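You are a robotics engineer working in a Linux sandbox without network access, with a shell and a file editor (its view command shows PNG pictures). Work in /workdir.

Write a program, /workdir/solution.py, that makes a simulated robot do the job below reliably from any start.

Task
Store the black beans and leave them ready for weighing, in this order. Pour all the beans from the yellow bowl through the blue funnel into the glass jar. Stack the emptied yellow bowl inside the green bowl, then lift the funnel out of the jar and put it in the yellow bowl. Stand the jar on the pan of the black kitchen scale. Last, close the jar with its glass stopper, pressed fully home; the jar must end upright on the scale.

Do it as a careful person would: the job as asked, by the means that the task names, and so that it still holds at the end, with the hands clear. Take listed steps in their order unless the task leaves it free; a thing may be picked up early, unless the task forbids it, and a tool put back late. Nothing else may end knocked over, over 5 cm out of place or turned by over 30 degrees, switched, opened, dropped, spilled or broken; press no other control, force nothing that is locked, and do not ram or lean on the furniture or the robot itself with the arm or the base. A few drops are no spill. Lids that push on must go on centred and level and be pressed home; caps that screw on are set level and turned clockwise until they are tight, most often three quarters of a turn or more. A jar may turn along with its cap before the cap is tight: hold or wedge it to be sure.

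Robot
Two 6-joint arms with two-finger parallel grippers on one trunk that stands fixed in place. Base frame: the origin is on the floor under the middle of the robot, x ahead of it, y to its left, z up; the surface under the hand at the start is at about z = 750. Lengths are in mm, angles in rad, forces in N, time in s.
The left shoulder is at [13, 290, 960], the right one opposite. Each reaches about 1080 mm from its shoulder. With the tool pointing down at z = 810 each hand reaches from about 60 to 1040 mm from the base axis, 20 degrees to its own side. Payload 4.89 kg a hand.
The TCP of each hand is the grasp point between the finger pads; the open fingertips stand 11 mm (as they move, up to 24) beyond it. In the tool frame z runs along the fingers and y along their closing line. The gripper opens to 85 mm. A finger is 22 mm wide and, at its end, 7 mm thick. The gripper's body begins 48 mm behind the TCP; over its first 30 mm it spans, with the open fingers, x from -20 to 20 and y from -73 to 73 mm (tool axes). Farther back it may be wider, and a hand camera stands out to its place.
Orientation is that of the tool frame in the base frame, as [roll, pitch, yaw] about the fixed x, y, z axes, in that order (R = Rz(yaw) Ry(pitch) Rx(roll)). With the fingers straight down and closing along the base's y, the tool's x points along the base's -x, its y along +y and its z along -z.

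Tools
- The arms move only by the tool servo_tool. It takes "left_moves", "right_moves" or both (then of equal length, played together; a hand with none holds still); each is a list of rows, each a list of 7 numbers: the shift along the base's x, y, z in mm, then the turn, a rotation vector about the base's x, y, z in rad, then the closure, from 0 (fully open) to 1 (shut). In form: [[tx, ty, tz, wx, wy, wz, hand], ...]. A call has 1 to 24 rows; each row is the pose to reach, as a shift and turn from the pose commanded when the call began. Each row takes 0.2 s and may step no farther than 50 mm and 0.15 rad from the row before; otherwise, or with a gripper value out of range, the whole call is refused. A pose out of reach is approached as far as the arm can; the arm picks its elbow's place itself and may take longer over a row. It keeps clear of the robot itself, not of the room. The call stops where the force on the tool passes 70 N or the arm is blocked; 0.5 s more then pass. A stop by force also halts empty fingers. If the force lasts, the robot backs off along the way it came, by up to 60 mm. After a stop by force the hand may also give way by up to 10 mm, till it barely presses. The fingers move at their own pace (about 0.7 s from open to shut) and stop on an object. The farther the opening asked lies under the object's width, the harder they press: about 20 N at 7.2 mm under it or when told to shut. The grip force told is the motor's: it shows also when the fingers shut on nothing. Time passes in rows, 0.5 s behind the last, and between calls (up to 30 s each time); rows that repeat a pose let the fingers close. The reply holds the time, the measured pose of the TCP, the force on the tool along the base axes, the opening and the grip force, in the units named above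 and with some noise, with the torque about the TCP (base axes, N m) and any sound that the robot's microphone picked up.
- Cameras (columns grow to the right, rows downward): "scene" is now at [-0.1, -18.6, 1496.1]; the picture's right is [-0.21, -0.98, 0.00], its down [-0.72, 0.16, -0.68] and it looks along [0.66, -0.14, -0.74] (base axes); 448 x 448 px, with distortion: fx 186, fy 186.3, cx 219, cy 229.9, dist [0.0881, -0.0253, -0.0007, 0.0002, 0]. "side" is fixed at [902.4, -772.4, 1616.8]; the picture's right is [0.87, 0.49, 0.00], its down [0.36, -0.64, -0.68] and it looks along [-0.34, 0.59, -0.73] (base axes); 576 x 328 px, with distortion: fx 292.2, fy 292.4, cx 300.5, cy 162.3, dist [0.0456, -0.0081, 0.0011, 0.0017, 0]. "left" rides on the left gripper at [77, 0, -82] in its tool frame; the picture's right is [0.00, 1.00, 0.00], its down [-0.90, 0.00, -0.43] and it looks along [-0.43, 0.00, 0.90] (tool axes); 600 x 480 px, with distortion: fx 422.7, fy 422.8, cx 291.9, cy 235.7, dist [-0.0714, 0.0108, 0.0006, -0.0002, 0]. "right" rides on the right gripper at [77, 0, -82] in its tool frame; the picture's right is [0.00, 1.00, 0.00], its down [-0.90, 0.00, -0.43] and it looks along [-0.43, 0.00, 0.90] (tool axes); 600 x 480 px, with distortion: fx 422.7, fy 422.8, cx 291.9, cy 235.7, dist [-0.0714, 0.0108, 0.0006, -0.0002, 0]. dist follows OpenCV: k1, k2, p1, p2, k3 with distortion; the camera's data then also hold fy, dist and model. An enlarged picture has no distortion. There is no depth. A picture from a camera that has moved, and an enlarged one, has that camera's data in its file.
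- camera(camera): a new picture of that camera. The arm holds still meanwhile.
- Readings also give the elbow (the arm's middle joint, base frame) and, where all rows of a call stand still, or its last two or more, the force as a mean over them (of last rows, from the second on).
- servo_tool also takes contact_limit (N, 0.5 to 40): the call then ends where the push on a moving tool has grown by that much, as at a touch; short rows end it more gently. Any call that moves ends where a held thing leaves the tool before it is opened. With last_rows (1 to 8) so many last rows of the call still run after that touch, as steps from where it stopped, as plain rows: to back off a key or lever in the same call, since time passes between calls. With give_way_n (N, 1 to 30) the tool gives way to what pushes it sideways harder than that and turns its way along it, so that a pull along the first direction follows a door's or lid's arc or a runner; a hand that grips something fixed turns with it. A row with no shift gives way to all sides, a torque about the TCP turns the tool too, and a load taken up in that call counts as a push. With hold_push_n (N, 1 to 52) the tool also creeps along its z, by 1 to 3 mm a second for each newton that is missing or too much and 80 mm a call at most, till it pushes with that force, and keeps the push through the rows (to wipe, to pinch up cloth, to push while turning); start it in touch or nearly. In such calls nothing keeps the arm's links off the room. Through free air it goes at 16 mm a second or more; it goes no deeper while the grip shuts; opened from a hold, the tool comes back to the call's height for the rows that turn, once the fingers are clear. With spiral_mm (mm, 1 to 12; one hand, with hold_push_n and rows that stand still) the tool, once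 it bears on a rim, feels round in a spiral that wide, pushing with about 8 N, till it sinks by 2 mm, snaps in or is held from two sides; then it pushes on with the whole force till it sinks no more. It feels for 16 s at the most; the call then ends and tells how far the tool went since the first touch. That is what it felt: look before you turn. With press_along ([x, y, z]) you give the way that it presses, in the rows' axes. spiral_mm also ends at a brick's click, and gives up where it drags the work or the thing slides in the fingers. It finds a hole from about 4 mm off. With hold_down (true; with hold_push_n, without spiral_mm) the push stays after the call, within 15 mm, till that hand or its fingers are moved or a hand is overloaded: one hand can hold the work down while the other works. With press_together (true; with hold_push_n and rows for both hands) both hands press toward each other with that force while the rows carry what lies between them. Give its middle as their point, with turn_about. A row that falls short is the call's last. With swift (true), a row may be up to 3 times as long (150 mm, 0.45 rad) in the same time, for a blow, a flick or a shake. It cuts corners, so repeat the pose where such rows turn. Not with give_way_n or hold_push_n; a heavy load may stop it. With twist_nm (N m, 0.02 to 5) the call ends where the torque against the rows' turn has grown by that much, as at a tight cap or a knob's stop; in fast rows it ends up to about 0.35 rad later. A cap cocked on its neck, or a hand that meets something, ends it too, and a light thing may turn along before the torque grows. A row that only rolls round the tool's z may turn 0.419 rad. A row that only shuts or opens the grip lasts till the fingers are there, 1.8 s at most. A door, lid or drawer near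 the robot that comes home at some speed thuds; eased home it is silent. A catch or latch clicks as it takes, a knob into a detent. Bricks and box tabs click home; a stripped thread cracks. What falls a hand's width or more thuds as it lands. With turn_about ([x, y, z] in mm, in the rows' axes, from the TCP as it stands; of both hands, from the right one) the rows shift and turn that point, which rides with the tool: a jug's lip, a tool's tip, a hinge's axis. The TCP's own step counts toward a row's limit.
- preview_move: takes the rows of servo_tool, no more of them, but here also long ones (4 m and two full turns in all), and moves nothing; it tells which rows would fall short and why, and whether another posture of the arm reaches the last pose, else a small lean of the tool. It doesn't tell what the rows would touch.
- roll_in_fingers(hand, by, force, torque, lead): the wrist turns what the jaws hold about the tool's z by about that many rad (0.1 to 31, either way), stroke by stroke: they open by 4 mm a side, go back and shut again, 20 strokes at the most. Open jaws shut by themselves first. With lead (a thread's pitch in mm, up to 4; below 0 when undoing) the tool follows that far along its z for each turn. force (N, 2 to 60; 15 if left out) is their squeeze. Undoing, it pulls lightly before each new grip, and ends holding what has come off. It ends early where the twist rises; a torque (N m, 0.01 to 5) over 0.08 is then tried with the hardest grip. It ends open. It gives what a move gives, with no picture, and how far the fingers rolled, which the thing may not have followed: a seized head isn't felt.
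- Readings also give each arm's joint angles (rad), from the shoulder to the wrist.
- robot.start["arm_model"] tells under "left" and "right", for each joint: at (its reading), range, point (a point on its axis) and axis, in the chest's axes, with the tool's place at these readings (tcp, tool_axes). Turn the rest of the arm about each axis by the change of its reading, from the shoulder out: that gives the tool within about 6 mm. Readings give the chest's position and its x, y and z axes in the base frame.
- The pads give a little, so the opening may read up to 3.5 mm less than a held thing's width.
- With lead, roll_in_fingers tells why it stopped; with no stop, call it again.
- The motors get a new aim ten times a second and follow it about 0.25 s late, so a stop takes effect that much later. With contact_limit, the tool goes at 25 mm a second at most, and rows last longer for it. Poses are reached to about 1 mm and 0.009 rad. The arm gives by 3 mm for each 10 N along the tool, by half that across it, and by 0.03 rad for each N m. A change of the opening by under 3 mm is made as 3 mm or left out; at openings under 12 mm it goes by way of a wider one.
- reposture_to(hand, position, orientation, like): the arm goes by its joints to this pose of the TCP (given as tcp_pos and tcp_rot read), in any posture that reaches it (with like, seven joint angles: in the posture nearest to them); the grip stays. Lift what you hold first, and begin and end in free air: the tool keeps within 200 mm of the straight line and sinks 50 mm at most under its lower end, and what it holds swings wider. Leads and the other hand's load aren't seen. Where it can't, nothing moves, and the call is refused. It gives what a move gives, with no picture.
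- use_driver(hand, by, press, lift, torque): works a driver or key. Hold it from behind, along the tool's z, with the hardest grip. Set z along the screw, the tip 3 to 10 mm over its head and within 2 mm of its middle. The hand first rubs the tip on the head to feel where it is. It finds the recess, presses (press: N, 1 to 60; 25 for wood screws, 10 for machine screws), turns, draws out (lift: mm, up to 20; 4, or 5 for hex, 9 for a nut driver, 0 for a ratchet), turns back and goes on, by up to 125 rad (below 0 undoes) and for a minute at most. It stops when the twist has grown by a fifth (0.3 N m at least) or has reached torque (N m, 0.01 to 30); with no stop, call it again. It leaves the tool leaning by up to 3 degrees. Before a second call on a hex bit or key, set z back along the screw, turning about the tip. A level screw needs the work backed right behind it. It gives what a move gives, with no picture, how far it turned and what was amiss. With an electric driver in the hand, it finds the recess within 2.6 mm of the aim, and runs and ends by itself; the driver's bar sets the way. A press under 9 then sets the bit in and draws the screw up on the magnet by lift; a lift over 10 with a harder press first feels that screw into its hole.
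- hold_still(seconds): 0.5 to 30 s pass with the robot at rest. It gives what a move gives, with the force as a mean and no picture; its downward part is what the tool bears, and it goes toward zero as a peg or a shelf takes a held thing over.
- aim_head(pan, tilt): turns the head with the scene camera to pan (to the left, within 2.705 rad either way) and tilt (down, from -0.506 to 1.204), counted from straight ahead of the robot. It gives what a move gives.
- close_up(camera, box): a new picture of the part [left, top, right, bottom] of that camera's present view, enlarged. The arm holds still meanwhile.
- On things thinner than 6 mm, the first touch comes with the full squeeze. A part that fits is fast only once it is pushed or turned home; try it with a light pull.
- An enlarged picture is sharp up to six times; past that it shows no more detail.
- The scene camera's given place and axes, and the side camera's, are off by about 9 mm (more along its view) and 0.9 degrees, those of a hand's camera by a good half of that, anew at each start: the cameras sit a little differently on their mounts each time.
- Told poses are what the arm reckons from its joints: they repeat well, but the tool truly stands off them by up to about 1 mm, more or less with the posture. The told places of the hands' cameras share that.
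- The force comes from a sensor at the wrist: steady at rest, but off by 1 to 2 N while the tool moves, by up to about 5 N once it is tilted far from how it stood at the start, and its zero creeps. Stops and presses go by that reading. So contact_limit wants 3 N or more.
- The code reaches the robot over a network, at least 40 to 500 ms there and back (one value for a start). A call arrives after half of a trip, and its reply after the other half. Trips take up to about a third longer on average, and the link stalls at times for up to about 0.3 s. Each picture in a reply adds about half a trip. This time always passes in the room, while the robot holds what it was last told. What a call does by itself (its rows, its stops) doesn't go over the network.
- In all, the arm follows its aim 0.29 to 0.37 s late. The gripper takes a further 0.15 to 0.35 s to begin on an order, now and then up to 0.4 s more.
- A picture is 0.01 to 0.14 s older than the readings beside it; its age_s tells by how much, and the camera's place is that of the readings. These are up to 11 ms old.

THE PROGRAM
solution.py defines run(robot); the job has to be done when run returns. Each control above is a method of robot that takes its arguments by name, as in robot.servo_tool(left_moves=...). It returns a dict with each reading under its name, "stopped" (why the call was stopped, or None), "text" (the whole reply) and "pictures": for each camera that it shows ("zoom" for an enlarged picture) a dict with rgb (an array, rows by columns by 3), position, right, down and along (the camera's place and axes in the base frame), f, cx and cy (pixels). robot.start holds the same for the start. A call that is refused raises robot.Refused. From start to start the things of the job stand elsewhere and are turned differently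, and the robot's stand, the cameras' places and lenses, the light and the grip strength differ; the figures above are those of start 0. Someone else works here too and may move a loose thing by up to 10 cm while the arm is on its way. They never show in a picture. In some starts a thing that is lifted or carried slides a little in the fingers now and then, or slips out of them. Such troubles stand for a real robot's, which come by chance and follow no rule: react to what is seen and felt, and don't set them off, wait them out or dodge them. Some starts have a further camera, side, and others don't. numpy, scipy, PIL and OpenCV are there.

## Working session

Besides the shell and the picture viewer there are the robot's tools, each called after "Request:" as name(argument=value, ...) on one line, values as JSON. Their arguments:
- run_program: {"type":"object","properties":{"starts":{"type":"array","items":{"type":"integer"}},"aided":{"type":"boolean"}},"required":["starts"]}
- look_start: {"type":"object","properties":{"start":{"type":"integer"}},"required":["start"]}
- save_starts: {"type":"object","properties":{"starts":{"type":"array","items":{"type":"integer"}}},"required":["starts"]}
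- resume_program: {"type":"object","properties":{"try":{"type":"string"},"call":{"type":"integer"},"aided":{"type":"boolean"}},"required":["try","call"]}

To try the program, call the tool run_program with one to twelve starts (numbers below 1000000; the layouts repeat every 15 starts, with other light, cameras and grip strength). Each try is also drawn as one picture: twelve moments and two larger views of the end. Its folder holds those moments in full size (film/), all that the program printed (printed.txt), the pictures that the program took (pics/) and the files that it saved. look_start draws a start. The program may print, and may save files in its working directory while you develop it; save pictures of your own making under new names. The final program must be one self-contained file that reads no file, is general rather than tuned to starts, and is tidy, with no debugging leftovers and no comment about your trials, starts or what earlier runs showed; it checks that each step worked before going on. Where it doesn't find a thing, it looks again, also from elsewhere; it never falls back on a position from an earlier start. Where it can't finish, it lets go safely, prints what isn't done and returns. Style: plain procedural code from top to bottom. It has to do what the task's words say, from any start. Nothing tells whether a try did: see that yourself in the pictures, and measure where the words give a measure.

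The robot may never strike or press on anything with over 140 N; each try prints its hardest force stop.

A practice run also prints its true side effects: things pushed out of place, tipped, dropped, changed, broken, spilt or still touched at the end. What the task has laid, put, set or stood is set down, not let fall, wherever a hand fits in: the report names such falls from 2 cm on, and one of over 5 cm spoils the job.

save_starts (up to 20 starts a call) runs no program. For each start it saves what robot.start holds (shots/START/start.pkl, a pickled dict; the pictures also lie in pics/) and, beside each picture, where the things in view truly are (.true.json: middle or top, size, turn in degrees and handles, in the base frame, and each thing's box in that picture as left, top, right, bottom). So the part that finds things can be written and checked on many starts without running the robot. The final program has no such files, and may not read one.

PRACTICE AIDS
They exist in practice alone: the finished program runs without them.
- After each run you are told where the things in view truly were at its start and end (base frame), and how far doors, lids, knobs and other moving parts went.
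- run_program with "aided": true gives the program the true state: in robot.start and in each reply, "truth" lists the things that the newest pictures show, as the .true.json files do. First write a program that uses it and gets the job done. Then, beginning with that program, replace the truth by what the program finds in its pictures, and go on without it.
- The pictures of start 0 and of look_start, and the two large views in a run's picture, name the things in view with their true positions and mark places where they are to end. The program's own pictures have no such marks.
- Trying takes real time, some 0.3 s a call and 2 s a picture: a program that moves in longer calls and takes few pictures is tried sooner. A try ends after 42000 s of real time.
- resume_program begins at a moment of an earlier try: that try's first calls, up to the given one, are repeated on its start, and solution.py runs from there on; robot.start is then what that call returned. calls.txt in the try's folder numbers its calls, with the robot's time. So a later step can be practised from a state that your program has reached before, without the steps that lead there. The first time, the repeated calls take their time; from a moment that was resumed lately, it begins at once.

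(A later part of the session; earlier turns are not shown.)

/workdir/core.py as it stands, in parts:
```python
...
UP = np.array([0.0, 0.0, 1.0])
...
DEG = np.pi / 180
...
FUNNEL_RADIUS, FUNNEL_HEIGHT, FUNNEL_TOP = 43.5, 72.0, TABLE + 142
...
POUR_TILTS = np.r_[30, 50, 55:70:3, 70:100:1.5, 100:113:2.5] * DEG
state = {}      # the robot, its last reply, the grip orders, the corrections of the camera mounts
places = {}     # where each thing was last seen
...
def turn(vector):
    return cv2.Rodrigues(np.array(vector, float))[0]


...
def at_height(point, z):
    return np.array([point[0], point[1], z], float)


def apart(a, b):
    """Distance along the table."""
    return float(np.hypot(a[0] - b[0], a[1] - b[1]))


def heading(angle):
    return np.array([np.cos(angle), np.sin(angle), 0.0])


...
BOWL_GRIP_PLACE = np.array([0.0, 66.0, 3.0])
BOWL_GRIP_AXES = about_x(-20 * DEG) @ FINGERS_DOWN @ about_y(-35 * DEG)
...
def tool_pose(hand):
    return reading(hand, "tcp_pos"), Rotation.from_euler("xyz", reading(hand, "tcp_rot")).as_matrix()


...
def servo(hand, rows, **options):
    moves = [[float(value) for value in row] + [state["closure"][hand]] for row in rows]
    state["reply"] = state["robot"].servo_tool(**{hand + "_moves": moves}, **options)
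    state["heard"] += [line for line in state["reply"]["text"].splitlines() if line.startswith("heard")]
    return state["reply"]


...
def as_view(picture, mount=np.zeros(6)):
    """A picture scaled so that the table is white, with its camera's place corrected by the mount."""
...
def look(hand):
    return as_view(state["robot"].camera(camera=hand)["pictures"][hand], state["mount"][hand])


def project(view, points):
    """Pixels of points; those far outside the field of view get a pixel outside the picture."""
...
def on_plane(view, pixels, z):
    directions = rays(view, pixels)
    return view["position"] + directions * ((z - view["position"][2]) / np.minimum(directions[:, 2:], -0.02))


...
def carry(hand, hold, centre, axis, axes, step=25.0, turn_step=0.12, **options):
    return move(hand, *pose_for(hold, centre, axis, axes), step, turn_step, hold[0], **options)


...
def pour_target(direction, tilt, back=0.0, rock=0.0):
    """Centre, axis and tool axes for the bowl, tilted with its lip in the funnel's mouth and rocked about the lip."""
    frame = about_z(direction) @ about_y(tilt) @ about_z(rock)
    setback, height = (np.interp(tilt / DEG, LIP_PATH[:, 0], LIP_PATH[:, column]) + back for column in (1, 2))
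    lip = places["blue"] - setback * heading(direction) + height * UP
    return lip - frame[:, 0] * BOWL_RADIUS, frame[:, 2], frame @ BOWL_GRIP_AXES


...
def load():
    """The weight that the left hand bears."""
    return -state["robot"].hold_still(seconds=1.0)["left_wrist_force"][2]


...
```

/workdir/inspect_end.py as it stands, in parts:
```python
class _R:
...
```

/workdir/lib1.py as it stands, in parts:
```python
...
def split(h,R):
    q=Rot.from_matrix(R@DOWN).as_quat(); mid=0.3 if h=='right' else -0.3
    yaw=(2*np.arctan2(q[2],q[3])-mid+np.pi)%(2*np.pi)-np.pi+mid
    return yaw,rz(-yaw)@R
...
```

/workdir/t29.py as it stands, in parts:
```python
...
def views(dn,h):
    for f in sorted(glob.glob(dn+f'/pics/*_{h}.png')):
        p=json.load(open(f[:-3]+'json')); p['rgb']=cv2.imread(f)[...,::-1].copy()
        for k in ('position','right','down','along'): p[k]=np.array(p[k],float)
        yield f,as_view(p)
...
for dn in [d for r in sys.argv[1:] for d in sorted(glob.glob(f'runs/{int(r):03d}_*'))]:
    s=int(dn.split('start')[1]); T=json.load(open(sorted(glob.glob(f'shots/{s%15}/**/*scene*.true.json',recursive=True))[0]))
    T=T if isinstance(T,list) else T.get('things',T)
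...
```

```bash
cd /workdir; cat src/b_motion.py src/d_things.py src/e_search.py src/dev.py; diff final_v1.py solution.py
```

```text
# ---------------------------------------------------------------- arms

def reading(hand, name):
    return np.array(state["reply"][f"{hand}_{name}"], float)


def tool_pose(hand):
    return reading(hand, "tcp_pos"), Rotation.from_euler("xyz", reading(hand, "tcp_rot")).as_matrix()


def bearing(hand, point):
    """The direction from the arm's first joint to a point."""
    base = state["robot"].start["arm_model"][hand]["point"][0]
    return float(np.arctan2(point[1] - base[1], point[0] - base[0]))


def arm_pose(hand, angles):
    """Tool pose, joint places and joint axes for the given joint angles."""
    start = state["robot"].start
    model = start["arm_model"][hand]
    origin, axes = np.array(start["chest position"], float), np.array(start["chest axes"], float).T
    points, directions = [], []
    for joint, angle in zip(JOINTS, angles):
        point, axis = np.array(model["point"][joint]), unit(np.array(model["axis"][joint]))
        points.append(origin + axes @ point)
        directions.append(axes @ axis)
        step = turn(axis * (angle - model["at"][joint]))
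        origin, axes = origin + axes @ (point - step @ point), axes @ step
    return origin + axes @ model["tcp"], axes @ np.array(model["tool_axes"]).T, np.array(points), np.array(directions)


def path(hand, start, end, step, turn_step, pivot=np.zeros(3)):
    """Poses from start to end. The pivot (tool frame) goes straight, and the wrist is not wound up."""
    yaws, tilts = [], []
    for position, axes in (start, end):
        quaternion = Rotation.from_matrix(axes @ FINGERS_DOWN).as_quat()
        middle = bearing(hand, position) + (0.2 if hand == "left" else -0.2)
        yaws.append(middle + wrap(2 * np.arctan2(quaternion[2], quaternion[3]) - middle))
        tilts.append(about_z(-yaws[-1]) @ axes)
    yaw, tilt = yaws[1] - yaws[0], turn_vector(tilts[1] @ tilts[0].T)
    if abs(wrap(yaw)) < 0.3:
        yaw = wrap(yaw)
    first, last = start[0] + start[1] @ pivot, end[0] + end[1] @ pivot
    swing = abs(yaw) + np.linalg.norm(tilt)
    length = np.linalg.norm(last - first) + swing * np.linalg.norm(pivot)
    count = max(1, int(np.ceil(max(length / step, swing / turn_step))))
    poses = []
    for part in np.arange(1, count + 1) / count:
        axes = about_z(yaws[0] + yaw * part) @ turn(tilt * part) @ tilts[0]
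        poses.append((first + (last - first) * part - axes @ pivot, axes))
    return poses


def can_reach(hand, *poses):
    """Whether the arm gets through these poses in turn, away from its limits and with its wrist high."""
    limits = np.array(state["robot"].start["arm_model"][hand]["range"])[JOINTS]
    angles, start = reading(hand, "joint angles")[JOINTS], tool_pose(hand)
    for end in poses:
        for position, axes in path(hand, start, end, 120, 0.5):
            for _ in range(25):
                now, now_axes, points, directions = arm_pose(hand, angles)
                error = np.r_[(position - now) / 300, turn_vector(axes @ now_axes.T)]
                if np.linalg.norm(error) < 0.004:
                    break
                jacobian = np.vstack([np.cross(directions, now - points).T / 300, directions.T])
                change = np.linalg.solve(jacobian.T @ jacobian + 1e-4 * np.eye(6), jacobian.T @ error)
                angles = np.clip(angles + change * min(1, 0.4 / np.abs(change).max()), *limits.T)
            else:
                return False
        near_limit = np.minimum(angles - limits[:, 0], limits[:, 1] - angles) < [0.1, 0.1, 0.3, 0.1, 0.1, 0.12]
        if near_limit.any() or np.sin(angles[4]) < 0.3 or points[3:, 2].min() < TABLE + 145:
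            return False
        start = end
    return True


def servo(hand, rows, **options):
    moves = [[float(value) for value in row] + [state["closure"][hand]] for row in rows]
    state["reply"] = state["robot"].servo_tool(**{hand + "_moves": moves}, **options)
    state["heard"] += [line for line in state["reply"]["text"].splitlines() if line.startswith("heard")]
    return state["reply"]


def move(hand, position, axes=None, step=40.0, turn_step=0.13, pivot=np.zeros(3), **options):
    """Move the tool to a pose. False if it was stopped or fell short."""
    end = np.array(position, float), tool_pose(hand)[1] if axes is None else axes
    for _ in range(8):
        position, axes = tool_pose(hand)
        poses = path(hand, (position, axes), end, step, turn_step, pivot)
        rows = [[*(p - position), *turn_vector(a @ axes.T)] for p, a in poses[:24]]
        if servo(hand, rows, **options)["stopped"]:
            return False
        if len(poses) <= 24:
            break
    position, axes = tool_pose(hand)
    return np.linalg.norm(position - end[0]) < 5 and np.linalg.norm(turn_vector(axes @ end[1].T)) < 0.05


def shift(hand, offset, **options):
    return move(hand, tool_pose(hand)[0] + offset, **options)


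def travel(hand, position, axes):
    """Take an empty hand to a pose by a way that passes over the things on the table."""
    now = tool_pose(hand)[0]
    if now[2] < TRAVEL - 30:
        move(hand, at_height(now, TRAVEL))
    if position[2] < TRAVEL - 30:
        move(hand, at_height(position, TRAVEL), axes)
    return move(hand, position, axes)


def set_opening(hand, width):
    """Order an opening (0 grips) and return the opening that the fingers reach."""
    closure = float(np.clip(1 - width / OPEN, 0, 1))
    if closure != state["closure"][hand]:
        state["closure"][hand] = closure
        servo(hand, np.zeros((3, 6)))
    return float(reading(hand, "grip_width"))


def holds(hand, least, most):
    return least < reading(hand, "grip_width") < most


def park(hand):
    position = np.array([400.0, 430.0 if hand == "left" else -430.0, TABLE + 400])
    if np.linalg.norm(tool_pose(hand)[0] - position) > 10:
        travel(hand, position, FINGERS_DOWN)


def viewpoint(target, distance, azimuth, dip):
    """The tool pose from which the hand's camera looks at a target along that azimuth and dip."""
    axes = about_z(azimuth) @ about_y(dip - CAMERA_DIP) @ FINGERS_DOWN
    return target - axes @ (CAMERA_AXIS * distance + CAMERA_PLACE), axes


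def pose_for(hold, centre, axis, axes):
    """The tool pose nearest to the given axes that puts a held thing's centre and axis as wanted."""
    axes = turn_onto(axes @ hold[1], axis) @ axes
    return centre - axes @ hold[0], axes


# ---------------------------------------------------------------- the scale

def find_scale(view, least=0.45):
    """The middle of the scale's pan in a picture, or None: a dark slab with a pale display at one end."""
    middle, angles = np.array([650.0, 0.0, SCALE_TOP]), np.arange(0, 360, 6) * DEG
    for half, pitch in ((720, 6.0), (160, 2.0)):
        plan, grid, seen = plan_view(view, middle, half, pitch)
        dark = np.clip((0.58 - plan.max(2)) / 0.16, 0, 1) * seen
        pale = (1 - dark) * seen
        steps = np.arange(-(160 // pitch), 160 // pitch + 1) * pitch
        x, y = np.meshgrid(steps, steps, indexing="ij")
        matches = []
        for angle in angles:
            along, across = x * np.cos(angle) + y * np.sin(angle), y * np.cos(angle) - x * np.sin(angle)
            outside = np.maximum(np.abs(along) - SCALE_SIZE[0] / 2, np.abs(across) - SCALE_SIZE[1] / 2)
            display = (np.abs(along - 86) < 12) & (np.abs(across) < 30)
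            score = on_table(np.moveaxis(grid, -1, 0))
            for image, part in ((dark, outside < -25), (dark, (outside > -10) & (outside < 0)), (pale, display),
                                (pale, (outside > 0) & (outside < 16))):
                score = score * cv2.filter2D(image, -1, part / part.sum(), borderType=cv2.BORDER_CONSTANT)
            matches.append((score.max(), angle, grid.reshape(-1, 3)[score.argmax()]))
        score, angle, middle = max(matches, key=lambda match: match[0])
        angles = angle + np.arange(-4, 5) * DEG
    return middle - PAN_OFFSET * heading(angle) if score > least else None


# ---------------------------------------------------------------- the funnel

def find_funnel(view):
    """The middle of the funnel's rim if it stands in the jar, else of a blue patch of its size on the table."""
    upright = find_coloured(view, "blue", FUNNEL_TOP, least=0.35)
    if upright:
        return upright[0]
    for contour in colour_patches(view, "blue"):
        footprint = on_plane(view, contour, TABLE + 35)
        if 2000 < cv2.contourArea(footprint[:, :2].astype(np.float32)) < 30000 and on_table(footprint.mean(0)):
            return footprint.mean(0)
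    return None


def fit_funnel(views, middle):
    """The middle of the rim and the axis of the funnel in whatever way it lies there; None if no way fits."""
    sights = [(view, tangent_planes(view, "blue", colour_patches(view, "blue")[:1])) for view in views]
    guesses = [(at_height(middle, FUNNEL_TOP), UP), (middle + 25 * UP, UP), (middle - 25 * UP, about_y(3.1) @ UP)]
    for azimuth in np.arange(8) * 45 * DEG:
        axis = about_z(azimuth) @ about_y(65 * DEG) @ UP
        guesses.append((middle + 25 * axis, axis))

    best, most = None, 0
    for guess in guesses:
        *pose, share = fit_body(sights, FUNNEL_WITH_SPOUT, *guess, free=True)
        sunk = overhang(-UP[None], TABLE * UP, FUNNEL_WITH_SPOUT, *pose)[0]
        touching = sum(np.sum(np.abs(overhang(n, v["position"], FUNNEL_WITH_SPOUT, *pose)) < 1.5) for v, n in sights)
        if share > 0.25 and sunk < 10 and touching > most:
            best, most = pose, touching
    return best


def funnel_tabs(view, centre, axis):
    """The direction along which the funnel's two tabs stand out."""
    angles = np.arange(72) * 5 * DEG
    spokes = np.c_[np.cos(angles), np.sin(angles), 0 * angles] @ turn_onto(UP, axis).T
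    pixels = project(view, centre + np.arange(47.0, 58.0)[:, None, None] * spokes)
    covered = sample(colour_mask(view["image"], "blue").astype(np.float32), pixels).mean(0)
    covered[spokes @ unit(view["position"] - centre) > 0.3] *= 0.3
    return turn_onto(UP, axis) @ heading(np.angle(np.sum(covered * np.exp(2j * angles))) / 2)


# ---------------------------------------------------------------- looking for things

def find(view, name):
    """Where a thing is in a picture, or None. Bowls and funnel are given by their rim, the jar by its lip."""
    if name == "scale":
        return find_scale(view)
    if name == "funnel":
        return find_funnel(view)
    if name in ("jar", "stopper"):
        return find_glass(view, name)
    for free, least in ((False, 0.45), (True, 0.6), (False, 0.35)):
        found = find_coloured(view, name, heights[name], free, least)
        if found and found[1][2] > np.cos(20 * DEG) and abs(found[0][2] - heights[name]) < 50:
            return found[0]
    return None


def head_views():
    """Enlarged pictures of the table from the head's camera."""
    scene = as_view(state["robot"].start["pictures"]["scene"])
    for y in (-250, 150):
        corners = [(x, y + side, z) for x in (290, 1000) for side in (-380, 380) for z in (TABLE, FUNNEL_TOP)]
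        pixels = np.clip(project(scene, corners), 0, np.array(scene["image"].shape[1::-1]) - 1)
        box = [int(v) for v in (*pixels.min(0), *pixels.max(0))]
        yield as_view(state["robot"].close_up(camera="scene", box=box)["pictures"]["zoom"])


def aim_camera(hand, target, distance, dip, azimuths):
    """Point the hand's camera at a target along the first azimuth that the arm can reach. False if there is none."""
    for azimuth in azimuths:
        position, axes = viewpoint(target, distance, azimuth, dip)
        if position[2] > TABLE + 150 and can_reach(hand, (position, axes)):
            return travel(hand, position, axes)
    return False


def sight(hand, target, distance, dip=86 * DEG, swing=0.0):
    """A picture of a place from above; from farther or more aslant where the arm cannot get there.

    The camera looks from the side that it is on, or from so much farther round as swing tells.
    """
    facing = -tool_pose(hand)[1][:, 0]
    azimuths = np.arctan2(facing[1], facing[0]) + swing + np.array([0, 45, -45, 90, -90, 135, -135, 180]) * DEG
    for farther, lower in ((0, 0), (30, 15), (60, 28), (160, 40)):
        if aim_camera(hand, target, distance + farther, dip - lower * DEG, azimuths):
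            break
    return look(hand)


def watch(hand, target, azimuths):
    """Set a hand's camera where it sees, from the side, what the other hand does at a target."""
    for distance, dip in ((330, 48), (420, 45), (520, 40), (640, 36)):
        if aim_camera(hand, target, distance, dip * DEG, azimuths):
            return
    raise GiveUp(f"the {hand} camera cannot get a view of the work")


def hints(hand, name):
    """Places to look for a thing: where it was, where the head sees it, where a sweep of the hand sees it."""
    if name in places:
        yield places[name]
        yield find(sight(hand, places[name], 450), name)
    park(hand)
    for view in head_views():
        yield find(view, name)
    side = 1 if hand == "left" else -1
    for x, y in ((650, 250), (650, -50), (450, -50), (450, 250), (800, 150), (800, 450), (500, 500)):
        yield find(sight(hand, np.array([x, side * y, TABLE]), 480, 70 * DEG), name)


def locate(hand, name):
    """Measure where a thing is from close by, searching for it if need be."""
    set_opening(hand, OPEN)
    swing = 0.0
    for guess in hints(hand, name):
        for _ in range(0 if guess is None else 3):
            state["view"] = sight(hand, guess, LOOK_FROM[name][0], LOOK_FROM[name][1] * DEG, swing)
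            found = find(state["view"], name)
            swing = 70 * DEG if found is None else 0.0
            if found is None:
                break
            if apart(found, guess) < 20:
                places[name] = found
                return found
            guess = found
    raise GiveUp(f"the {NAMES[name]} was not found")


def calibrate(hand):
    """Correct the mount of a hand's camera from several pictures of the bowls and the funnel."""
    for _ in range(3):
        state["mount"][hand] = np.zeros(6)
        locate(hand, "yellow")
        views = [state["view"]]
        for name, distance, side, dip in (("yellow", 430, 0, 62), ("yellow", 350, 0, 42), ("yellow", 280, 90, 80),
                                          ("blue", 220, 90, 62), ("blue", 220, -90, 62), ("yellow", 280, -90, 80)):
            target = places.get(name, places["yellow"] + 80 * UP)
            azimuths = bearing(hand, target) + np.array([side, side * 0.7, side * 0.4, 20]) * DEG
            if aim_camera(hand, target, distance, dip * DEG, azimuths):
                views.append(look(hand))
        sights = []
        for view in views:
            for colour, z in (("yellow", TABLE + BOWL_HEIGHT), ("green", TABLE + BOWL_HEIGHT), ("blue", FUNNEL_TOP)):
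                found = find_coloured(view, colour, z, free=True, least=0.4)
                if found:
                    sights.append((view, colour, at_height(found[0], z), found[2]))
        if len(sights) >= 4:
            state["mount"][hand], agreement = fit_mount(sights)
            if agreement > 0.4:
                return
    raise GiveUp(f"the {hand} camera's pictures do not agree")


def survey():
    """Get a first idea of where things are, and of how the hands' cameras sit."""
    park("left")
    park("right")
    for view in head_views():
        for name in ("yellow", "green", "blue", "scale", "stopper"):
            found = find(view, name)
            if found is not None:
                places[name] = found
    calibrate("left")
    park("left")
    calibrate("right")
    locate("right", "green")




# ================= practice only =================
import pickle as _pk, time as _time, sys as _sys
_T={'n':0,'truth':{}, 'first':{},'rel':{}}
_K={'yellow':'yellow bowl','green':'green bowl','blue':'glass jar','funnel':'funnel','jar':'glass jar','stopper':'glass stopper','scale':'kitchen scale pan'}
def _note(r):
    for t in r.get('truth') or []:
        n=t['name']
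        if n=='bowl': continue
        _T['truth'][n]=t
        c=np.array(t.get('centre',t.get('top')),float)
        if n not in list(_K.values())+['funnel']: continue
        held=None
        for h in ('left','right'):
            p,R=tool_pose(h)
            if state['closure'][h]>0.99 and holds(h,1.5,84) and np.linalg.norm(c-p)<100 and n in ({'left':['glass stopper'],'right':['glass jar'] if holds(h,60,84) else ['yellow bowl'] if 'funnel' not in _stack() else ['funnel']}[h]): held=R.T@(c-p)
        if held is not None:
            if n not in _T['rel'] or np.linalg.norm(held-_T['rel'][n])>2.2: _log('INHAND v%d'%(_T['n']+1),n,held,'tilt',t.get('tilt')); _T['rel'][n]=held
            _T['first'].pop(n,None); continue
        if n not in _T['first'] and _T['rel'].pop(n,None) is not None: _log('PUT v%d'%(_T['n']+1),n,c,'tilt',t.get('tilt'))
        if n in _T['first'] and np.linalg.norm(c-_T['first'][n])>3: _log('MOVED v%d'%(_T['n']+1),n,_T['first'][n],'->',c,'tilt',t.get('tilt'),_stack())
        _T['first'][n]=c
    _T['bowls']=[t for t in r.get('truth') or [] if t['name']=='bowl']
def _log(*a):
    s=' '.join(map(str,['%.0f'%state['reply']['time'],*[np.round(x,1).tolist() if isinstance(x,np.ndarray) else round(x,2) if isinstance(x,float) else x for x in a]]))
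    open('log.txt','a').write(s+'\n')
    if any(k in s for k in ('MOVED','PUT BACK','SHORT','NOT STAY','not seen','left the tool','thud')) or _T.get('all'): print(s[:150])
def _stack():
    f=_sys._getframe(1); o=[]
    while f and f.f_code.co_name!='run': o.append(f.f_code.co_name+('' if 'name' not in f.f_locals else ':'+str(f.f_locals['name']))); f=f.f_back
    return '<'.join(x for x in o if not x.startswith(('_','<','look','move<','servo')))
def _save(r,p,hand,mount):
    _note(r); _T['n']+=1
    _pk.dump(dict(pic={k:v for k,v in p.items() if k!='rgb'},png=cv2.imencode('.png',p['rgb'])[1],mount=mount,truth=r.get('truth'),known=dict(_T['truth']),reply={k:v for k,v in state['reply'].items() if k not in('pictures','arm_model','text','truth')},tag=_stack(),hand=hand,places=dict(places),heights=dict(heights)),open('v%03d.pkl'%_T['n'],'wb'))
def look(hand):
    r=state['robot'].camera(camera=hand); p=r['pictures'][hand]; _save(r,p,hand,state['mount'][hand])
    return as_view(p,state['mount'][hand])
def _true(name):
    t=_T['truth'].get(_K[name]); return None if t is None else np.array(t.get('centre',t.get('top')))
def _wrap(n,after):
    f=globals().get(n)
    if f is None: return
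    def _g(*a,**k):
        r=f(*a,**k); after(r,*a,**k); return r
    globals()[n]=_g
_wrap('locate',lambda r,h,n:_log('locate v%d'%_T['n'],h,n,r,'err',None if _true(n) is None else (r-_true(n))[:2]))
_wrap('fit_mount',lambda r,s:_log('mount',r[0]*[1,1,1,1000,1000,1000],'agree',float(r[1]),len(s)))
def _held(r,hand,colour,hold,views):
    if r is None: return _log('held not seen v%d'%_T['n'],colour)
    p,R=tool_pose(hand); c,a=p+R@r[0],R@r[1]; e=None; bad=False
    if colour=='yellow' and _T.get('bowls'):
        t=min(_T['bowls'],key=lambda t:np.linalg.norm(t['centre']-c)); e=(c-29*a-t['centre']).round(1).tolist(),t['tilt']; bad=np.linalg.norm(e[0])>2
    if bad or np.linalg.norm(r[0]-hold[0])>1.5 or angle_between(r[1],hold[1])>1.5*DEG: _log('held v%d'%_T['n'],colour,r[0],r[1]*57.3,'tilt %.1f'%(np.arccos(a[2])/DEG),'err',e,'w',state['reply'][hand+'_grip_width'])
_wrap('see_held',_held)
def _srv(r,hand,rows,**o):
    h=[l for l in r['text'].split('\n') if 'heard' in l]
    st=(r['stopped'] or '').replace('the force on the tool changed by as much as was asked','TOUCH').split('; the commanded')[0]
    if r['stopped'] or h or 'hold_push_n' in o: _log('servo',st[:150],o.get('hold_push_n',''),h,r[hand+'_tcp_pos'],r[hand+'_wrist_force'],'w',r[hand+'_grip_width'],_stack())
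_wrap('servo',_srv)
_wrap('move',lambda r,h,p,*a,**k: None if r or state['reply']['stopped'] else _log('SHORT',h,np.array(p),tool_pose(h)[0],_stack()))
_wrap('set_opening',lambda r,h,w: _log('grip',h,r) if w==0 else None)
for _n in ('nested','beans_seen','funnel_in_bowl'):
    _wrap(_n,lambda r,*a,_n=_n,**k:_log(_n,'v%d'%_T['n'],'->',r))
_wrap('load',lambda r:_log('load',float(r)))
_wrap('put_back',lambda r,h:_log('PUT BACK',h,_stack()))
_wrap('grip_crosswise',lambda r,h,_:_log('crosswise',h,r,tool_pose(h)[0]))
_wrap('funnel_pose',lambda r:_log('funnel_pose v%d'%_T['n'],r[0]-36*r[1],r[1]*57.3,r[2]*57.3,_T['truth']['funnel']['centre'],_T['truth']['funnel']['tilt']))
_wrap('funnel_stays',lambda r,*a: None if r else _log('FUNNEL NOT STAYING'))
_stack_bowls=stack_bowls
def stack_bowls(hold):
    _stack_bowls(hold); sight('right',places['blue'],480,80*DEG); _log('spill view v%d'%_T['n'])
_run=run
def run(robot):
    t=_time.time(); state['reply']=robot.start; state['closure']={'left':0,'right':0};state['heard']=[]; _note(robot.start); _run(robot); print('real',round(_time.time()-t),'pics',_T['n'])
50,51d49
< LIP_SETBACK = 15.0                              # of the pouring lip from the funnel's middle
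< POUR_TILTS = np.r_[30, 50, 55:70:3, 70:100:1.5, 100:113:2.5] * DEG
53a52,56
> # The way of the pouring lip: the bowl's tilt in degrees, the lip's setback from the funnel's middle, its height there.
> LIP_PATH = np.array([(0, 15, 74), (15, 15, 59), (30, 15, 41), (45, 15, 24), (55, 15, 14), (68, 15, 4.5), (80, 9, -1.5),
>                      (90, 9, -3.5), (112, 9, -4)])
> POUR_TILTS = np.r_[30, 50, 55:70:3, 70:100:1.5, 100:113:2.5] * DEG
> 
858,862c861,865
< def pour_target(direction, tilt, back=0.0):
<     """Centre, axis and tool axes for the bowl, tilted with its lip in the funnel's mouth."""
<     frame = about_z(direction) @ about_y(tilt)
<     height = np.interp(tilt / DEG, [0, 15, 30, 45, 55, 68, 80, 90, 112], [73, 58, 40, 23, 13, 3.5, -2.5, -6, -7])
<     lip = places["blue"] - (LIP_SETBACK + back) * heading(direction) + (height + 1 + back) * UP
---
> def pour_target(direction, tilt, back=0.0, rock=0.0):
>     """Centre, axis and tool axes for the bowl, tilted with its lip in the funnel's mouth and rocked about the lip."""
>     frame = about_z(direction) @ about_y(tilt) @ about_z(rock)
>     setback, height = (np.interp(tilt / DEG, LIP_PATH[:, 0], LIP_PATH[:, column]) + back for column in (1, 2))
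>     lip = places["blue"] - setback * heading(direction) + height * UP
893c896
<     The bowl is rocked about its own axis meanwhile, so that the beans trickle and do not come in heaps.
---
>     The bowl is rocked from side to side meanwhile, so that the beans trickle and do not come in heaps.
896,897c899
<         centre, axis, axes = pour_target(direction, tilt)
<         if tilt > 95 * DEG and not can_reach("right", pose_for(hold, centre, axis, axes)):
---
>         if tilt > 95 * DEG and not can_reach("right", pose_for(hold, *pour_target(direction, tilt))):
900c902
<         carry("right", hold, centre, axis, turn(axis * rock) @ axes, 15, 0.075 if rock else 0.04)
---
>         carry("right", hold, *pour_target(direction, tilt, rock=rock), 15, 0.075 if rock else 0.04)
```

```bash
cd /workdir; python3 - <<'E'
import cv2,numpy as np
d='runs/036_start120/pics/'
fs=['112_left','123_left','129_left','135_left','136_right','140_left','149_left','150_right']
ims=[]
for f in fs:
    im=cv2.imread(d+f+'.png'); im=cv2.resize(im,(400,320),interpolation=cv2.INTER_AREA); cv2.putText(im,f,(2,14),0,0.5,(0,0,255),1); ims.append(im)
cv2.imwrite('v/a.png',np.vstack([np.hstack(ims[:4]),np.hstack(ims[4:])]))
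E
sed -n 125,150p runs/036_start120/calls.txt | cut -c1-150
```

```text
125 198.0 s camera
126 199.9 s servo_tool
127 200.1 s camera
128 200.4 s camera
129 202.0 s servo_tool
130 204.0 s servo_tool
131 205.8 s servo_tool
132 207.8 s servo_tool
133 212.4 s servo_tool
134 214.6 s servo_tool
135 216.0 s servo_tool
136 218.2 s servo_tool
137 218.4 s camera
138 221.6 s servo_tool
139 221.8 s camera
140 223.1 s servo_tool
141 223.3 s camera
142 229.3 s servo_tool
143 230.3 s servo_tool
144 231.5 s servo_tool
145 233.7 s servo_tool
146 233.9 s camera
147 237.2 s servo_tool
148 237.4 s camera
149 239.6 s servo_tool
150 241.8 s servo_tool
```

View /workdir/v/a.png

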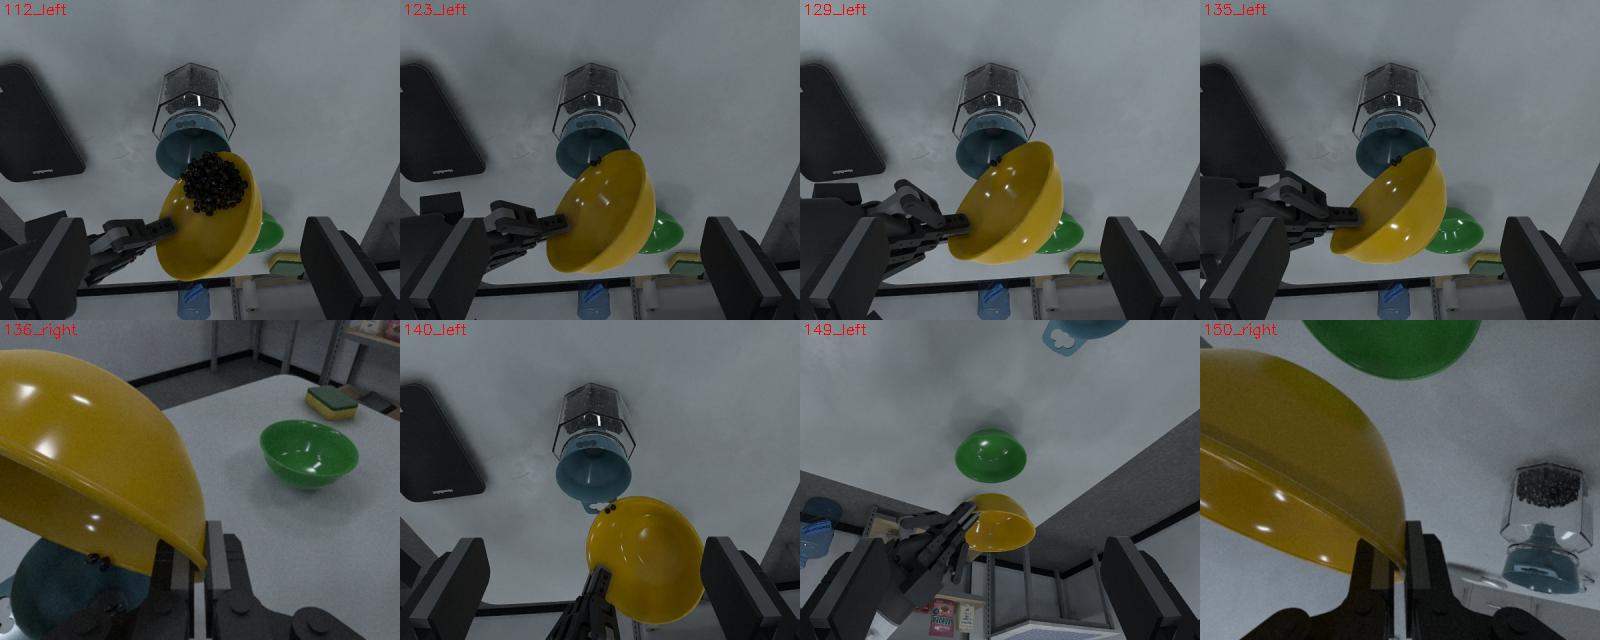

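```bash
cd /workdir; cat > t30.py <<'E'
from core import *
import glob,json,sys
def views(dn,h):
    for f in sorted(glob.glob(dn+f'/pics/*_{h}.png')):
        p=json.load(open(f[:-3]+'json')); p['rgb']=cv2.imread(f)[...,::-1].copy()
        for k in ('position','right','down','along'): p[k]=np.array(p[k],float)
        yield f,as_view(p)
rows=[]
for dn in sys.argv[2:]:
    s=int(dn.split('start')[1]); T=json.load(open(sorted(glob.glob(f'shots/{s%15}/**/*scene*.true.json',recursive=True))[0]))
    T=T if isinstance(T,list) else T.get('things',T)
    jar=np.array([t for t in T if t['name']=='glass jar'][0]['centre'],float); jar[2]=892
    ims=[]
    for f,v in views(dn,'left'):
        if apart(on_plane(v,[[300,240]],892)[0],jar)<25 and abs(v['axes'][2,2]+0.743)<0.06:
            c=project(v,jar); im=cv2.getRectSubPix(np.clip(v['image'][...,::-1]**0.7*220,0,255).astype(np.uint8),(130,130),(float(c[0])+10,float(c[1])+25))
            cv2.putText(im,f'{s}/{f.split("/")[-1][:3]}',(1,11),0,0.4,(0,0,255),1); ims.append(im)
    a,b=map(int,sys.argv[1].split(':')); ims=ims[a:b]
    while len(ims)<b-a: ims.append(np.zeros((130,130,3),np.uint8))
    rows.append(np.hstack(ims))
cv2.imwrite('v/a.png',np.vstack(rows))
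E
python3 t30.py 6:15 runs/036_start{115,118,120,123,121}; python3 - <<'E'
import cv2
im=cv2.imread('/workdir/v/a.png'); print(im.shape); cv2.imwrite('/workdir/v/a.png',cv2.resize(im,None,fx=1.3,fy=1.3,interpolation=cv2.INTER_CUBIC))
E
```

```text
(650, 1170, 3)
```

View /workdir/v/a.png

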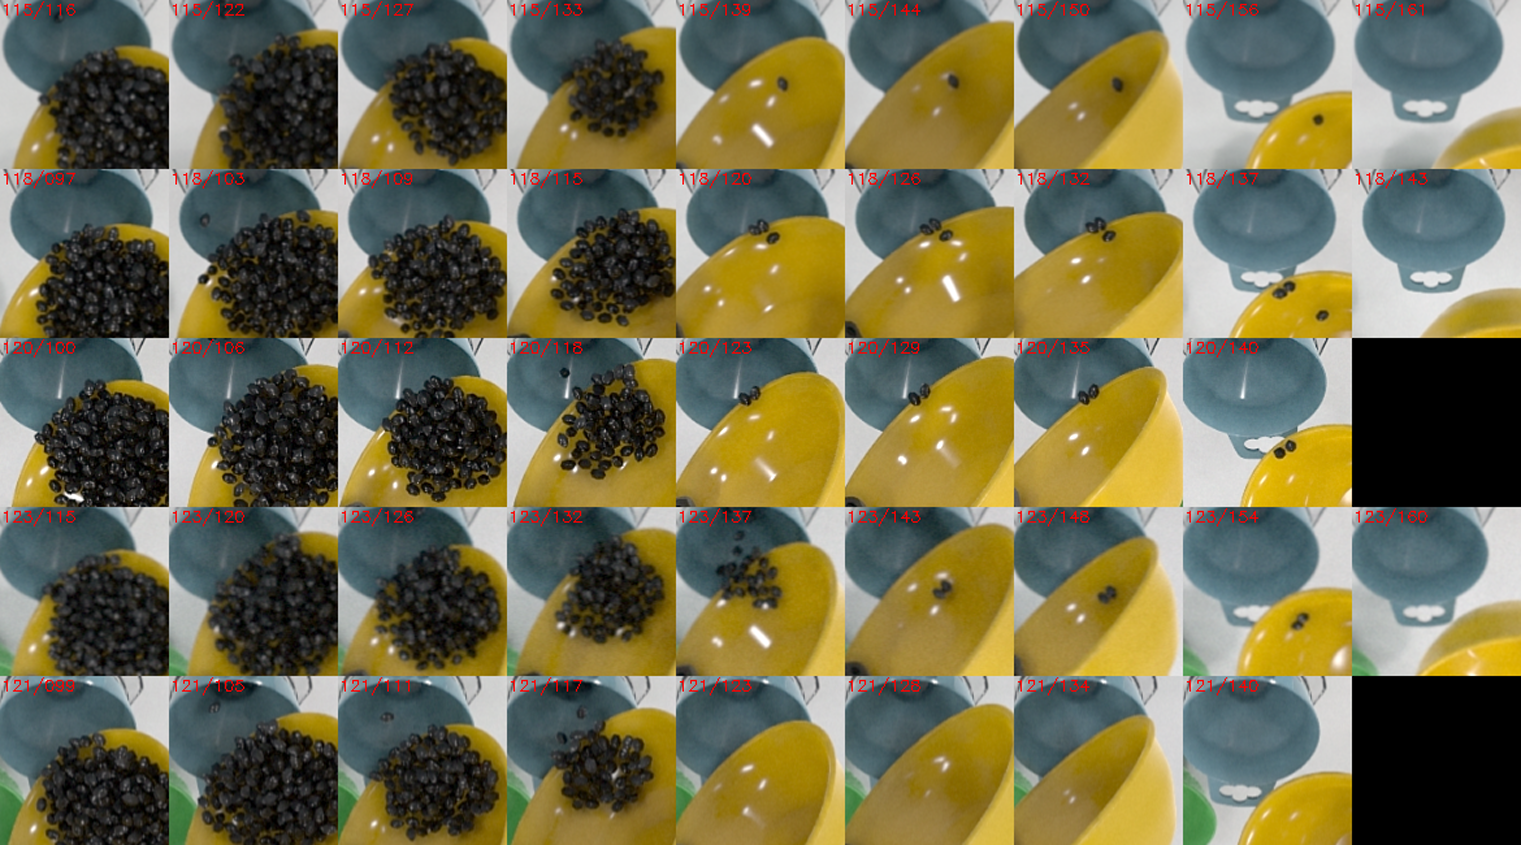

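```bash
cd /workdir; cp solution.py final_v2.py; for s in 120 118 115; do echo $s; awk '{printf "%s%s ", $1, substr($4,1,1)}' runs/036_start$s/calls.txt | cut -c300-800; echo; done; head -3 runs/036_start120/calls.txt; cat inspect_end.py; cat ed.py
```

```text
120
78c 79s 80s 81s 82c 83c 84s 85s 86s 87c 88c 89s 90s 91s 92c 93c 94s 95s 96s 97c 98c 99s 100s 101s 102c 103c 104s 105s 106s 107c 108c 109s 110s 111s 112c 113c 114s 115s 116s 117c 118s 119s 120s 121s 122s 123s 124c 125c 126s 127c 128c 129s 130s 131s 132s 133s 134s 135s 136s 137c 138s 139c 140s 141c 142s 143s 144s 145s 146c 147s 148c 149s 150s 151s 152s 153s 154c 155s 156s 157s 158s 159s 160s 161s 162c 163s 164c 165c 166s 167c 168s 169c 170s 171c 172s 173c 174s 175c 176s 177s 178c 179s 180s 181s 182

118
78s 79c 80c 81s 82s 83s 84c 85c 86s 87s 88s 89c 90c 91s 92s 93s 94c 95c 96s 97s 98s 99c 100c 101s 102s 103s 104c 105c 106s 107s 108s 109c 110c 111s 112s 113s 114c 115s 116s 117s 118s 119c 120c 121s 122c 123c 124s 125c 126c 127s 128s 129s 130c 131c 132s 133s 134s 135c 136c 137s 138s 139s 140c 141c 142s 143s 144s 145c 146c 147s 148s 149s 150c 151c 152s 153s 154s 155c 156c 157s 158s 159s 160c 161c 162s 163s 164s 165c 166c 167s 168s 169s 170c 171c 172s 173s 174s 175c 176c 177s 178s 179s 180c 181s 182

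115
78s 79c 80c 81s 82s 83s 84c 85c 86s 87s 88s 89c 90c 91s 92s 93s 94c 95c 96s 97s 98s 99c 100c 101s 102s 103s 104c 105c 106s 107s 108s 109c 110c 111s 112s 113s 114c 115c 116s 117s 118s 119c 120c 121s 122s 123s 124c 125c 126s 127s 128s 129c 130s 131s 132s 133s 134c 135c 136s 137c 138c 139s 140c 141c 142s 143s 144s 145c 146c 147s 148s 149s 150c 151c 152s 153s 154s 155c 156c 157s 158s 159s 160c 161c 162s 163s 164s 165c 166c 167s 168s 169s 170c 171c 172s 173s 174s 175c 176c 177s 178s 179s 180c 181c 182

1 2.8 s servo_tool
2 4.6 s servo_tool
3 4.8 s close_up


class _R:
    def __init__(s,r): s.r=r; s.start=dict(r.start); s.start.update({'arm_model': {'left': {'at': [0.3454, -0.05253, 0.0, 1.51896, 1.46625, 1.57062, 0.34558], 'range': [[-2.96706, 2.96706], [-1.65806, 1.95477], [0.0, 0.0], [0.03491, 2.86234], [-1.15192, 4.76475], [-2.96706, 2.96706], [-3.05433, 3.05433]], 'point': [[60.0, 420.0, 0.0], [13.3, 290.1, 0.0], [13.3, 290.1, 0.0], [36.6, 421.0, 424.4], [403.5, 289.0, 465.3], [360.5, 169.5, 465.3], [454.5, 135.6, 365.3]], 'axis': [[0.0, 0.0, -1.0], [0.3386, 0.9409, 0.0], [0.0, 0.0, 0.0], [0.3386, 0.9409, 0.0], [-0.3386, -0.9409, 0.0], [0.9409, -0.3386, -0.0001], [0.0002, 0.0002, 1.0]], 'slides': [False, False, False, False, False, False, False], 'tcp': [454.5, 135.5, 223.2], 'tool_axes': [[-1.0, -0.0002, 0.0002], [-0.0002, 1.0, -0.0002], [-0.0002, -0.0002, -1.0]]}, 'right': {'at': [-0.06754, -0.0014, 0.0, 1.45019, 1.44915, 1.57062, -0.06772], 'range': [[-2.96706, 2.96706], [-1.65806, 1.95477], [0.0, 0.0], [0.03491, 2.86234], [-1.15192, 4.76475], [-2.96706, 2.96706], [-3.05433, 3.05433]], 'point': [[60.0, -420.0, 0.0], [69.3, -282.3, 0.0], [69.3, -282.3, 0.0], [59.9, -413.0, 425.0], [448.1, -439.3, 472.7], [456.7, -312.5, 472.7], [556.5, -319.3, 372.7]], 'axis': [[0.0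, 0.0, 1.0], [0.0675, 0.9977, 0.0], [0.0, 0.0, 0.0], [0.0675, 0.9977, 0.0], [-0.0675, -0.9977, 0.0], [-0.9977, 0.0675, -0.0004], [0.0004, 0.0002, -1.0]], 'slides': [False, False, False, False, False, False, False], 'tcp': [556.5, -319.3, 230.7], 'tool_axes': [[-1.0, -0.0001, -0.0004], [-0.0001, 1.0, 0.0002], [0.0004, 0.0002, -1.0]]}}, 'chest position': [-0.0, 0.2, 960.1], 'chest axes': [[1.0, 0.0004, 0.0], [-0.0004, 1.0, 0.0], [0.0, 0.0, 1.0]]})
    def __getattr__(s,n): return getattr(s.r,n)
def run(robot):
    r=robot.camera(camera='scene')
    state.update(robot=_R(robot),reply=robot.start,closure=dict(left=0.,right=0.),heard=[],taken={},mount=dict(left=np.zeros(6),right=np.zeros(6)))
    jar=np.array({t['name']:t for t in r['truth']}['glass jar']['centre'],float)
    ims=[]
    for target,d,dip in ((jar+50*UP,300,40),(jar+[300,0,-70],480,75)):
        sight('left',target,d,dip*DEG,0.7); r=robot.camera(camera='left'); ims.append(r['pictures']['left']['rgb'][...,::-1])
        print([(t['name'],t.get('centre'),t.get('tilt')) for t in r['truth'] if 'stopper' in t['name']])
    cv2.imwrite('end.png',np.hstack(ims))
def sub(p,*pairs):
    p='/workdir/src/'+p; s=open(p).read()
    for a,b in zip(pairs[::2],pairs[1::2]):
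        assert a in s,a
        s=s.replace(a,b)
    open(p,'w').write(s)
def between(p,a,b,new):
    p='/workdir/src/'+p; s=open(p).read(); i=s.index(a); j=s.index(b,i) if b else len(s)
    open(p,'w').write(s[:i]+new+s[j:])
```

```bash
cd /workdir; cat > shake_test.py <<'E'


def run(robot):
    r=robot.camera(camera='left')
    state.update(robot=_R(robot),reply=robot.start,closure=dict(left=0.,right=1.),heard=[],taken={},mount=dict(left=np.zeros(6),right=np.zeros(6)))
    jar=np.array({t['name']:t for t in r['truth']}['glass jar']['centre'],float)
    places['blue']=at_height(jar,FUNNEL_TOP)
    hold=(BOWL_GRIP_AXES.T@-BOWL_GRIP_PLACE,BOWL_GRIP_AXES.T@UP)
    p,R=tool_pose('right'); a=R@hold[1]; direction=np.arctan2(a[1],a[0]); print('tilt',np.arccos(a[2])/DEG)
    ims=[]
    def snap(t):
        v=look('left'); c=project(v,places['blue']); im=cv2.getRectSubPix(np.clip(v['image'][...,::-1]**0.7*220,0,255).astype(np.uint8),(130,130),(float(c[0])+10,float(c[1])+25))
        cv2.putText(im,t,(1,11),0,0.4,(0,0,255),1); ims.append(im)
    snap('0')
    for i,tilt in enumerate(POUR_TILTS):
        if i<=25: continue
        rock=6*DEG*(-1)**i
        c,ax,axes=pour_target(direction,tilt)
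        carry('right',hold,c,ax,turn(ax*rock)@axes,15,0.075)
        snap('%.0f'%(tilt/DEG))
    cv2.imwrite('strip.png',np.hstack(ims))
E
python3 - <<'E'
s=open('/workdir/inspect_end.py').read(); open('/workdir/R.py','w').write(s[:s.index('def run')])
E
cat core.py R.py shake_test.py > solution.py
```

```text
(no output)
```

Request:
resume_program(try="036_start120", call=103, aided=true)

```text
start 120: the program ran to its end; ended at 176 s after 16 calls; force stops 0; side effects: yellow bowl tipped; yellow bowl is still touched; picture: runs/037_start120/film.png
truly, at the start (base frame, mm): bowl middle [671.0, -11.0, 779.0], turned 91.0 degrees; glass jar middle [723.0, -169.0, 806.0], turned 85.0 degrees; green bowl top [787.0, -492.0, 755.0], turned 124.0 degrees; funnel middle [723.0, -173.0, 856.0], turned 90.0 degrees; yellow bowl top [671.0, -11.0, 755.0], turned 91.0 degrees; kitchen scale pan top [420.0, -191.0, 768.0], turned 180.0 degrees; bowl middle [787.0, -492.0, 779.0], turned 124.0 degrees; kitchen scale tare button middle [365.0, -87.0, 769.0], slid to -0.0 (shut 0.0, open 2.0)
truly, at the end (base frame, mm): bowl middle [728.0, -177.0, 958.0], turned -83.0 degrees; glass jar middle [723.0, -169.0, 806.0], turned 85.0 degrees; green bowl top [787.0, -492.0, 755.0], turned 124.0 degrees; funnel middle [723.0, -173.0, 856.0], turned 89.0 degrees; yellow bowl top [741.0, -195.0, 968.0], turned -83.0 degrees; kitchen scale pan top [420.0, -191.0, 768.0], turned 180.0 degrees; kitchen scale middle [420.0, -173.0, 759.0], turned 180.0 degrees; kitchen scale tare button middle [365.0, -87.0, 769.0], slid to -0.0 (shut 0.0, open 2.0); bowl middle [787.0, -492.0, 779.0], turned 124.0 degrees; glass stopper middle [698.0, 263.0, 772.0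], turned 90.0 degrees
truly, parts that move: kitchen scale tare button slides from 0 (shut) to 2 (open) mm: -0 at the start, -0 to -0 on the way, -0 at the end
tilt 94.02810606894586
```

Request:
resume_program(try="036_start118", call=100, aided=true)

```text
start 118: the program ran to its end; ended at 169 s after 16 calls; force stops 0; side effects: yellow bowl tipped; yellow bowl is still touched; picture: runs/038_start118/film.png
truly, at the start (base frame, mm): bowl middle [670.0, 70.0, 779.0], turned 92.0 degrees; glass jar middle [773.0, -183.0, 806.0], turned 85.0 degrees; green bowl top [600.0, -452.0, 755.0], turned -87.0 degrees; funnel middle [773.0, -187.0, 856.0], turned 90.0 degrees; yellow bowl top [670.0, 70.0, 755.0], turned 92.0 degrees; kitchen scale pan top [470.0, -205.0, 768.0], turned -180.0 degrees; bowl middle [600.0, -452.0, 779.0], turned -87.0 degrees
truly, at the end (base frame, mm): bowl middle [780.0, -193.0, 954.0], turned -55.0 degrees; glass jar middle [773.0, -183.0, 806.0], turned 85.0 degrees; green bowl top [600.0, -452.0, 755.0], turned -87.0 degrees; funnel middle [772.0, -187.0, 855.0], turned 87.0 degrees; yellow bowl top [792.0, -212.0, 963.0], turned -55.0 degrees; kitchen scale pan top [470.0, -205.0, 768.0], turned -180.0 degrees; kitchen scale middle [470.0, -187.0, 759.0], turned -180.0 degrees; bowl middle [600.0, -452.0, 779.0], turned -87.0 degrees; kitchen scale tare button middle [415.0, -101.0, 769.0], slid to -0.0 (shut 0.0, open 2.0); glass stopper middle [748.0, 263.0, 772.0], turned 90.0 degrees
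truly, parts that move: kitchen scale tare button slides from 0 (shut) to 2 (open) mm: -0 at the start, -0 to -0 on the way, -0 at the end
tilt 96.7867084044157
```

Request:
resume_program(try="036_start115", call=115, aided=true)

```text
start 115: the program ran to its end; ended at 203 s after 16 calls; force stops 0; side effects: yellow bowl tipped; yellow bowl is still touched; picture: runs/039_start115/film.png
truly, at the start (base frame, mm): bowl middle [598.0, -38.0, 779.0], turned 90.0 degrees; glass jar middle [723.0, -49.0, 806.0], turned 85.0 degrees; green bowl top [705.0, -395.0, 755.0], turned 87.0 degrees; funnel middle [723.0, -53.0, 856.0], turned 90.0 degrees; yellow bowl top [598.0, -38.0, 755.0], turned 90.0 degrees; kitchen scale pan top [420.0, -71.0, 768.0], turned -180.0 degrees
truly, at the end (base frame, mm): bowl middle [732.0, -59.0, 957.0], turned 24.0 degrees; glass jar middle [723.0, -49.0, 806.0], turned 85.0 degrees; green bowl top [705.0, -395.0, 755.0], turned 87.0 degrees; funnel middle [723.0, -54.0, 855.0], turned 86.0 degrees; yellow bowl top [747.0, -75.0, 966.0], turned 24.0 degrees; kitchen scale pan top [420.0, -71.0, 768.0], turned -180.0 degrees; kitchen scale middle [420.0, -53.0, 759.0], turned -180.0 degrees; kitchen scale tare button middle [365.0, 33.0, 769.0], slid to -0.0 (shut 0.0, open 2.0); bowl middle [705.0, -395.0, 779.0], turned 87.0 degrees; glass stopper middle [698.0, 313.0, 772.0], turned 90.0 degrees
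truly, parts that move: kitchen scale tare button slides from 0 (shut) to 2 (open) mm: -0 at the start, -0 to -0 on the way, -0 at the end
tilt 97.14335008407109
```

```bash
cd /workdir; python3 -c "
import cv2,numpy as np
cv2.imwrite('v/a.png',np.vstack([cv2.imread(f'runs/{r}/strip.png') for r in ('037_start120','038_start118','039_start115')]))"
```

```text
(no output)
```

View /workdir/v/a.png

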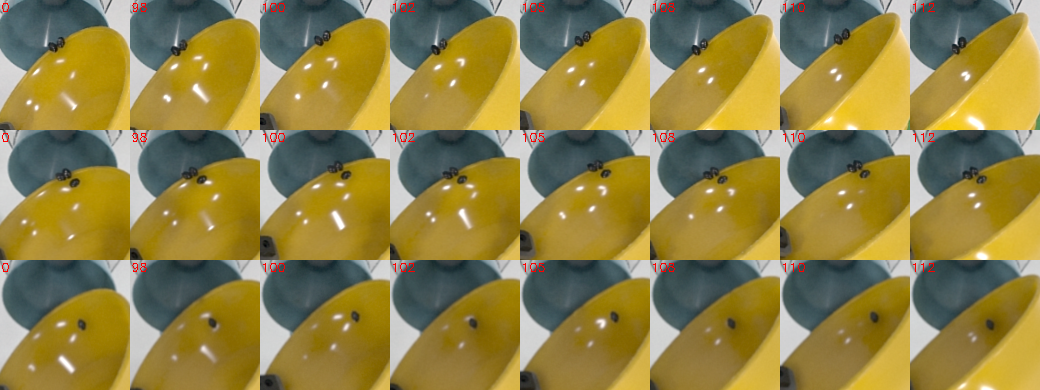

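```bash
cd /workdir; python3 - <<'E'
s=open('shake_test.py').read()
i=s.index("    for i,tilt in"); j=s.index("    cv2.imwrite")
s=s[:i]+'''    carry('right',hold,*pour_target(direction,106*DEG,2),15,0.075); snap('106')
    z=[0,0,0]
    servo('right',[[0,0,10]+z,z+z]*3+[z+z],swift=True); snap('up10')
    side=heading(direction+np.pi/2)*5
    servo('right',[[*side]+z,[*-side]+z]*3+[z+z],swift=True); snap('side5')
    b=-heading(direction)*8+8*UP
    servo('right',[[*b]+z,z+z]*3+[z+z],swift=True); snap('back8')
    for k in (1,-1,0):
        carry('right',hold,*pour_target(direction,106*DEG,8,k*18*DEG),30,0.14)
    snap('rock18')
    for t in (80,106):
        carry('right',hold,*pour_target(direction,t*DEG,4),30,0.14)
    snap('80')
    for t in (50,80,106):
        carry('right',hold,*pour_target(direction,t*DEG,4),30,0.14)
    snap('50')
    for t in (80,50,25,50,80,106):
        carry('right',hold,*pour_target(direction,t*DEG,4),30,0.14)
    snap('25')
'''+s[j:]
open('shake_test.py','w').write(s)
E
cat core.py R.py shake_test.py > solution.py
```

```text
(no output)
```

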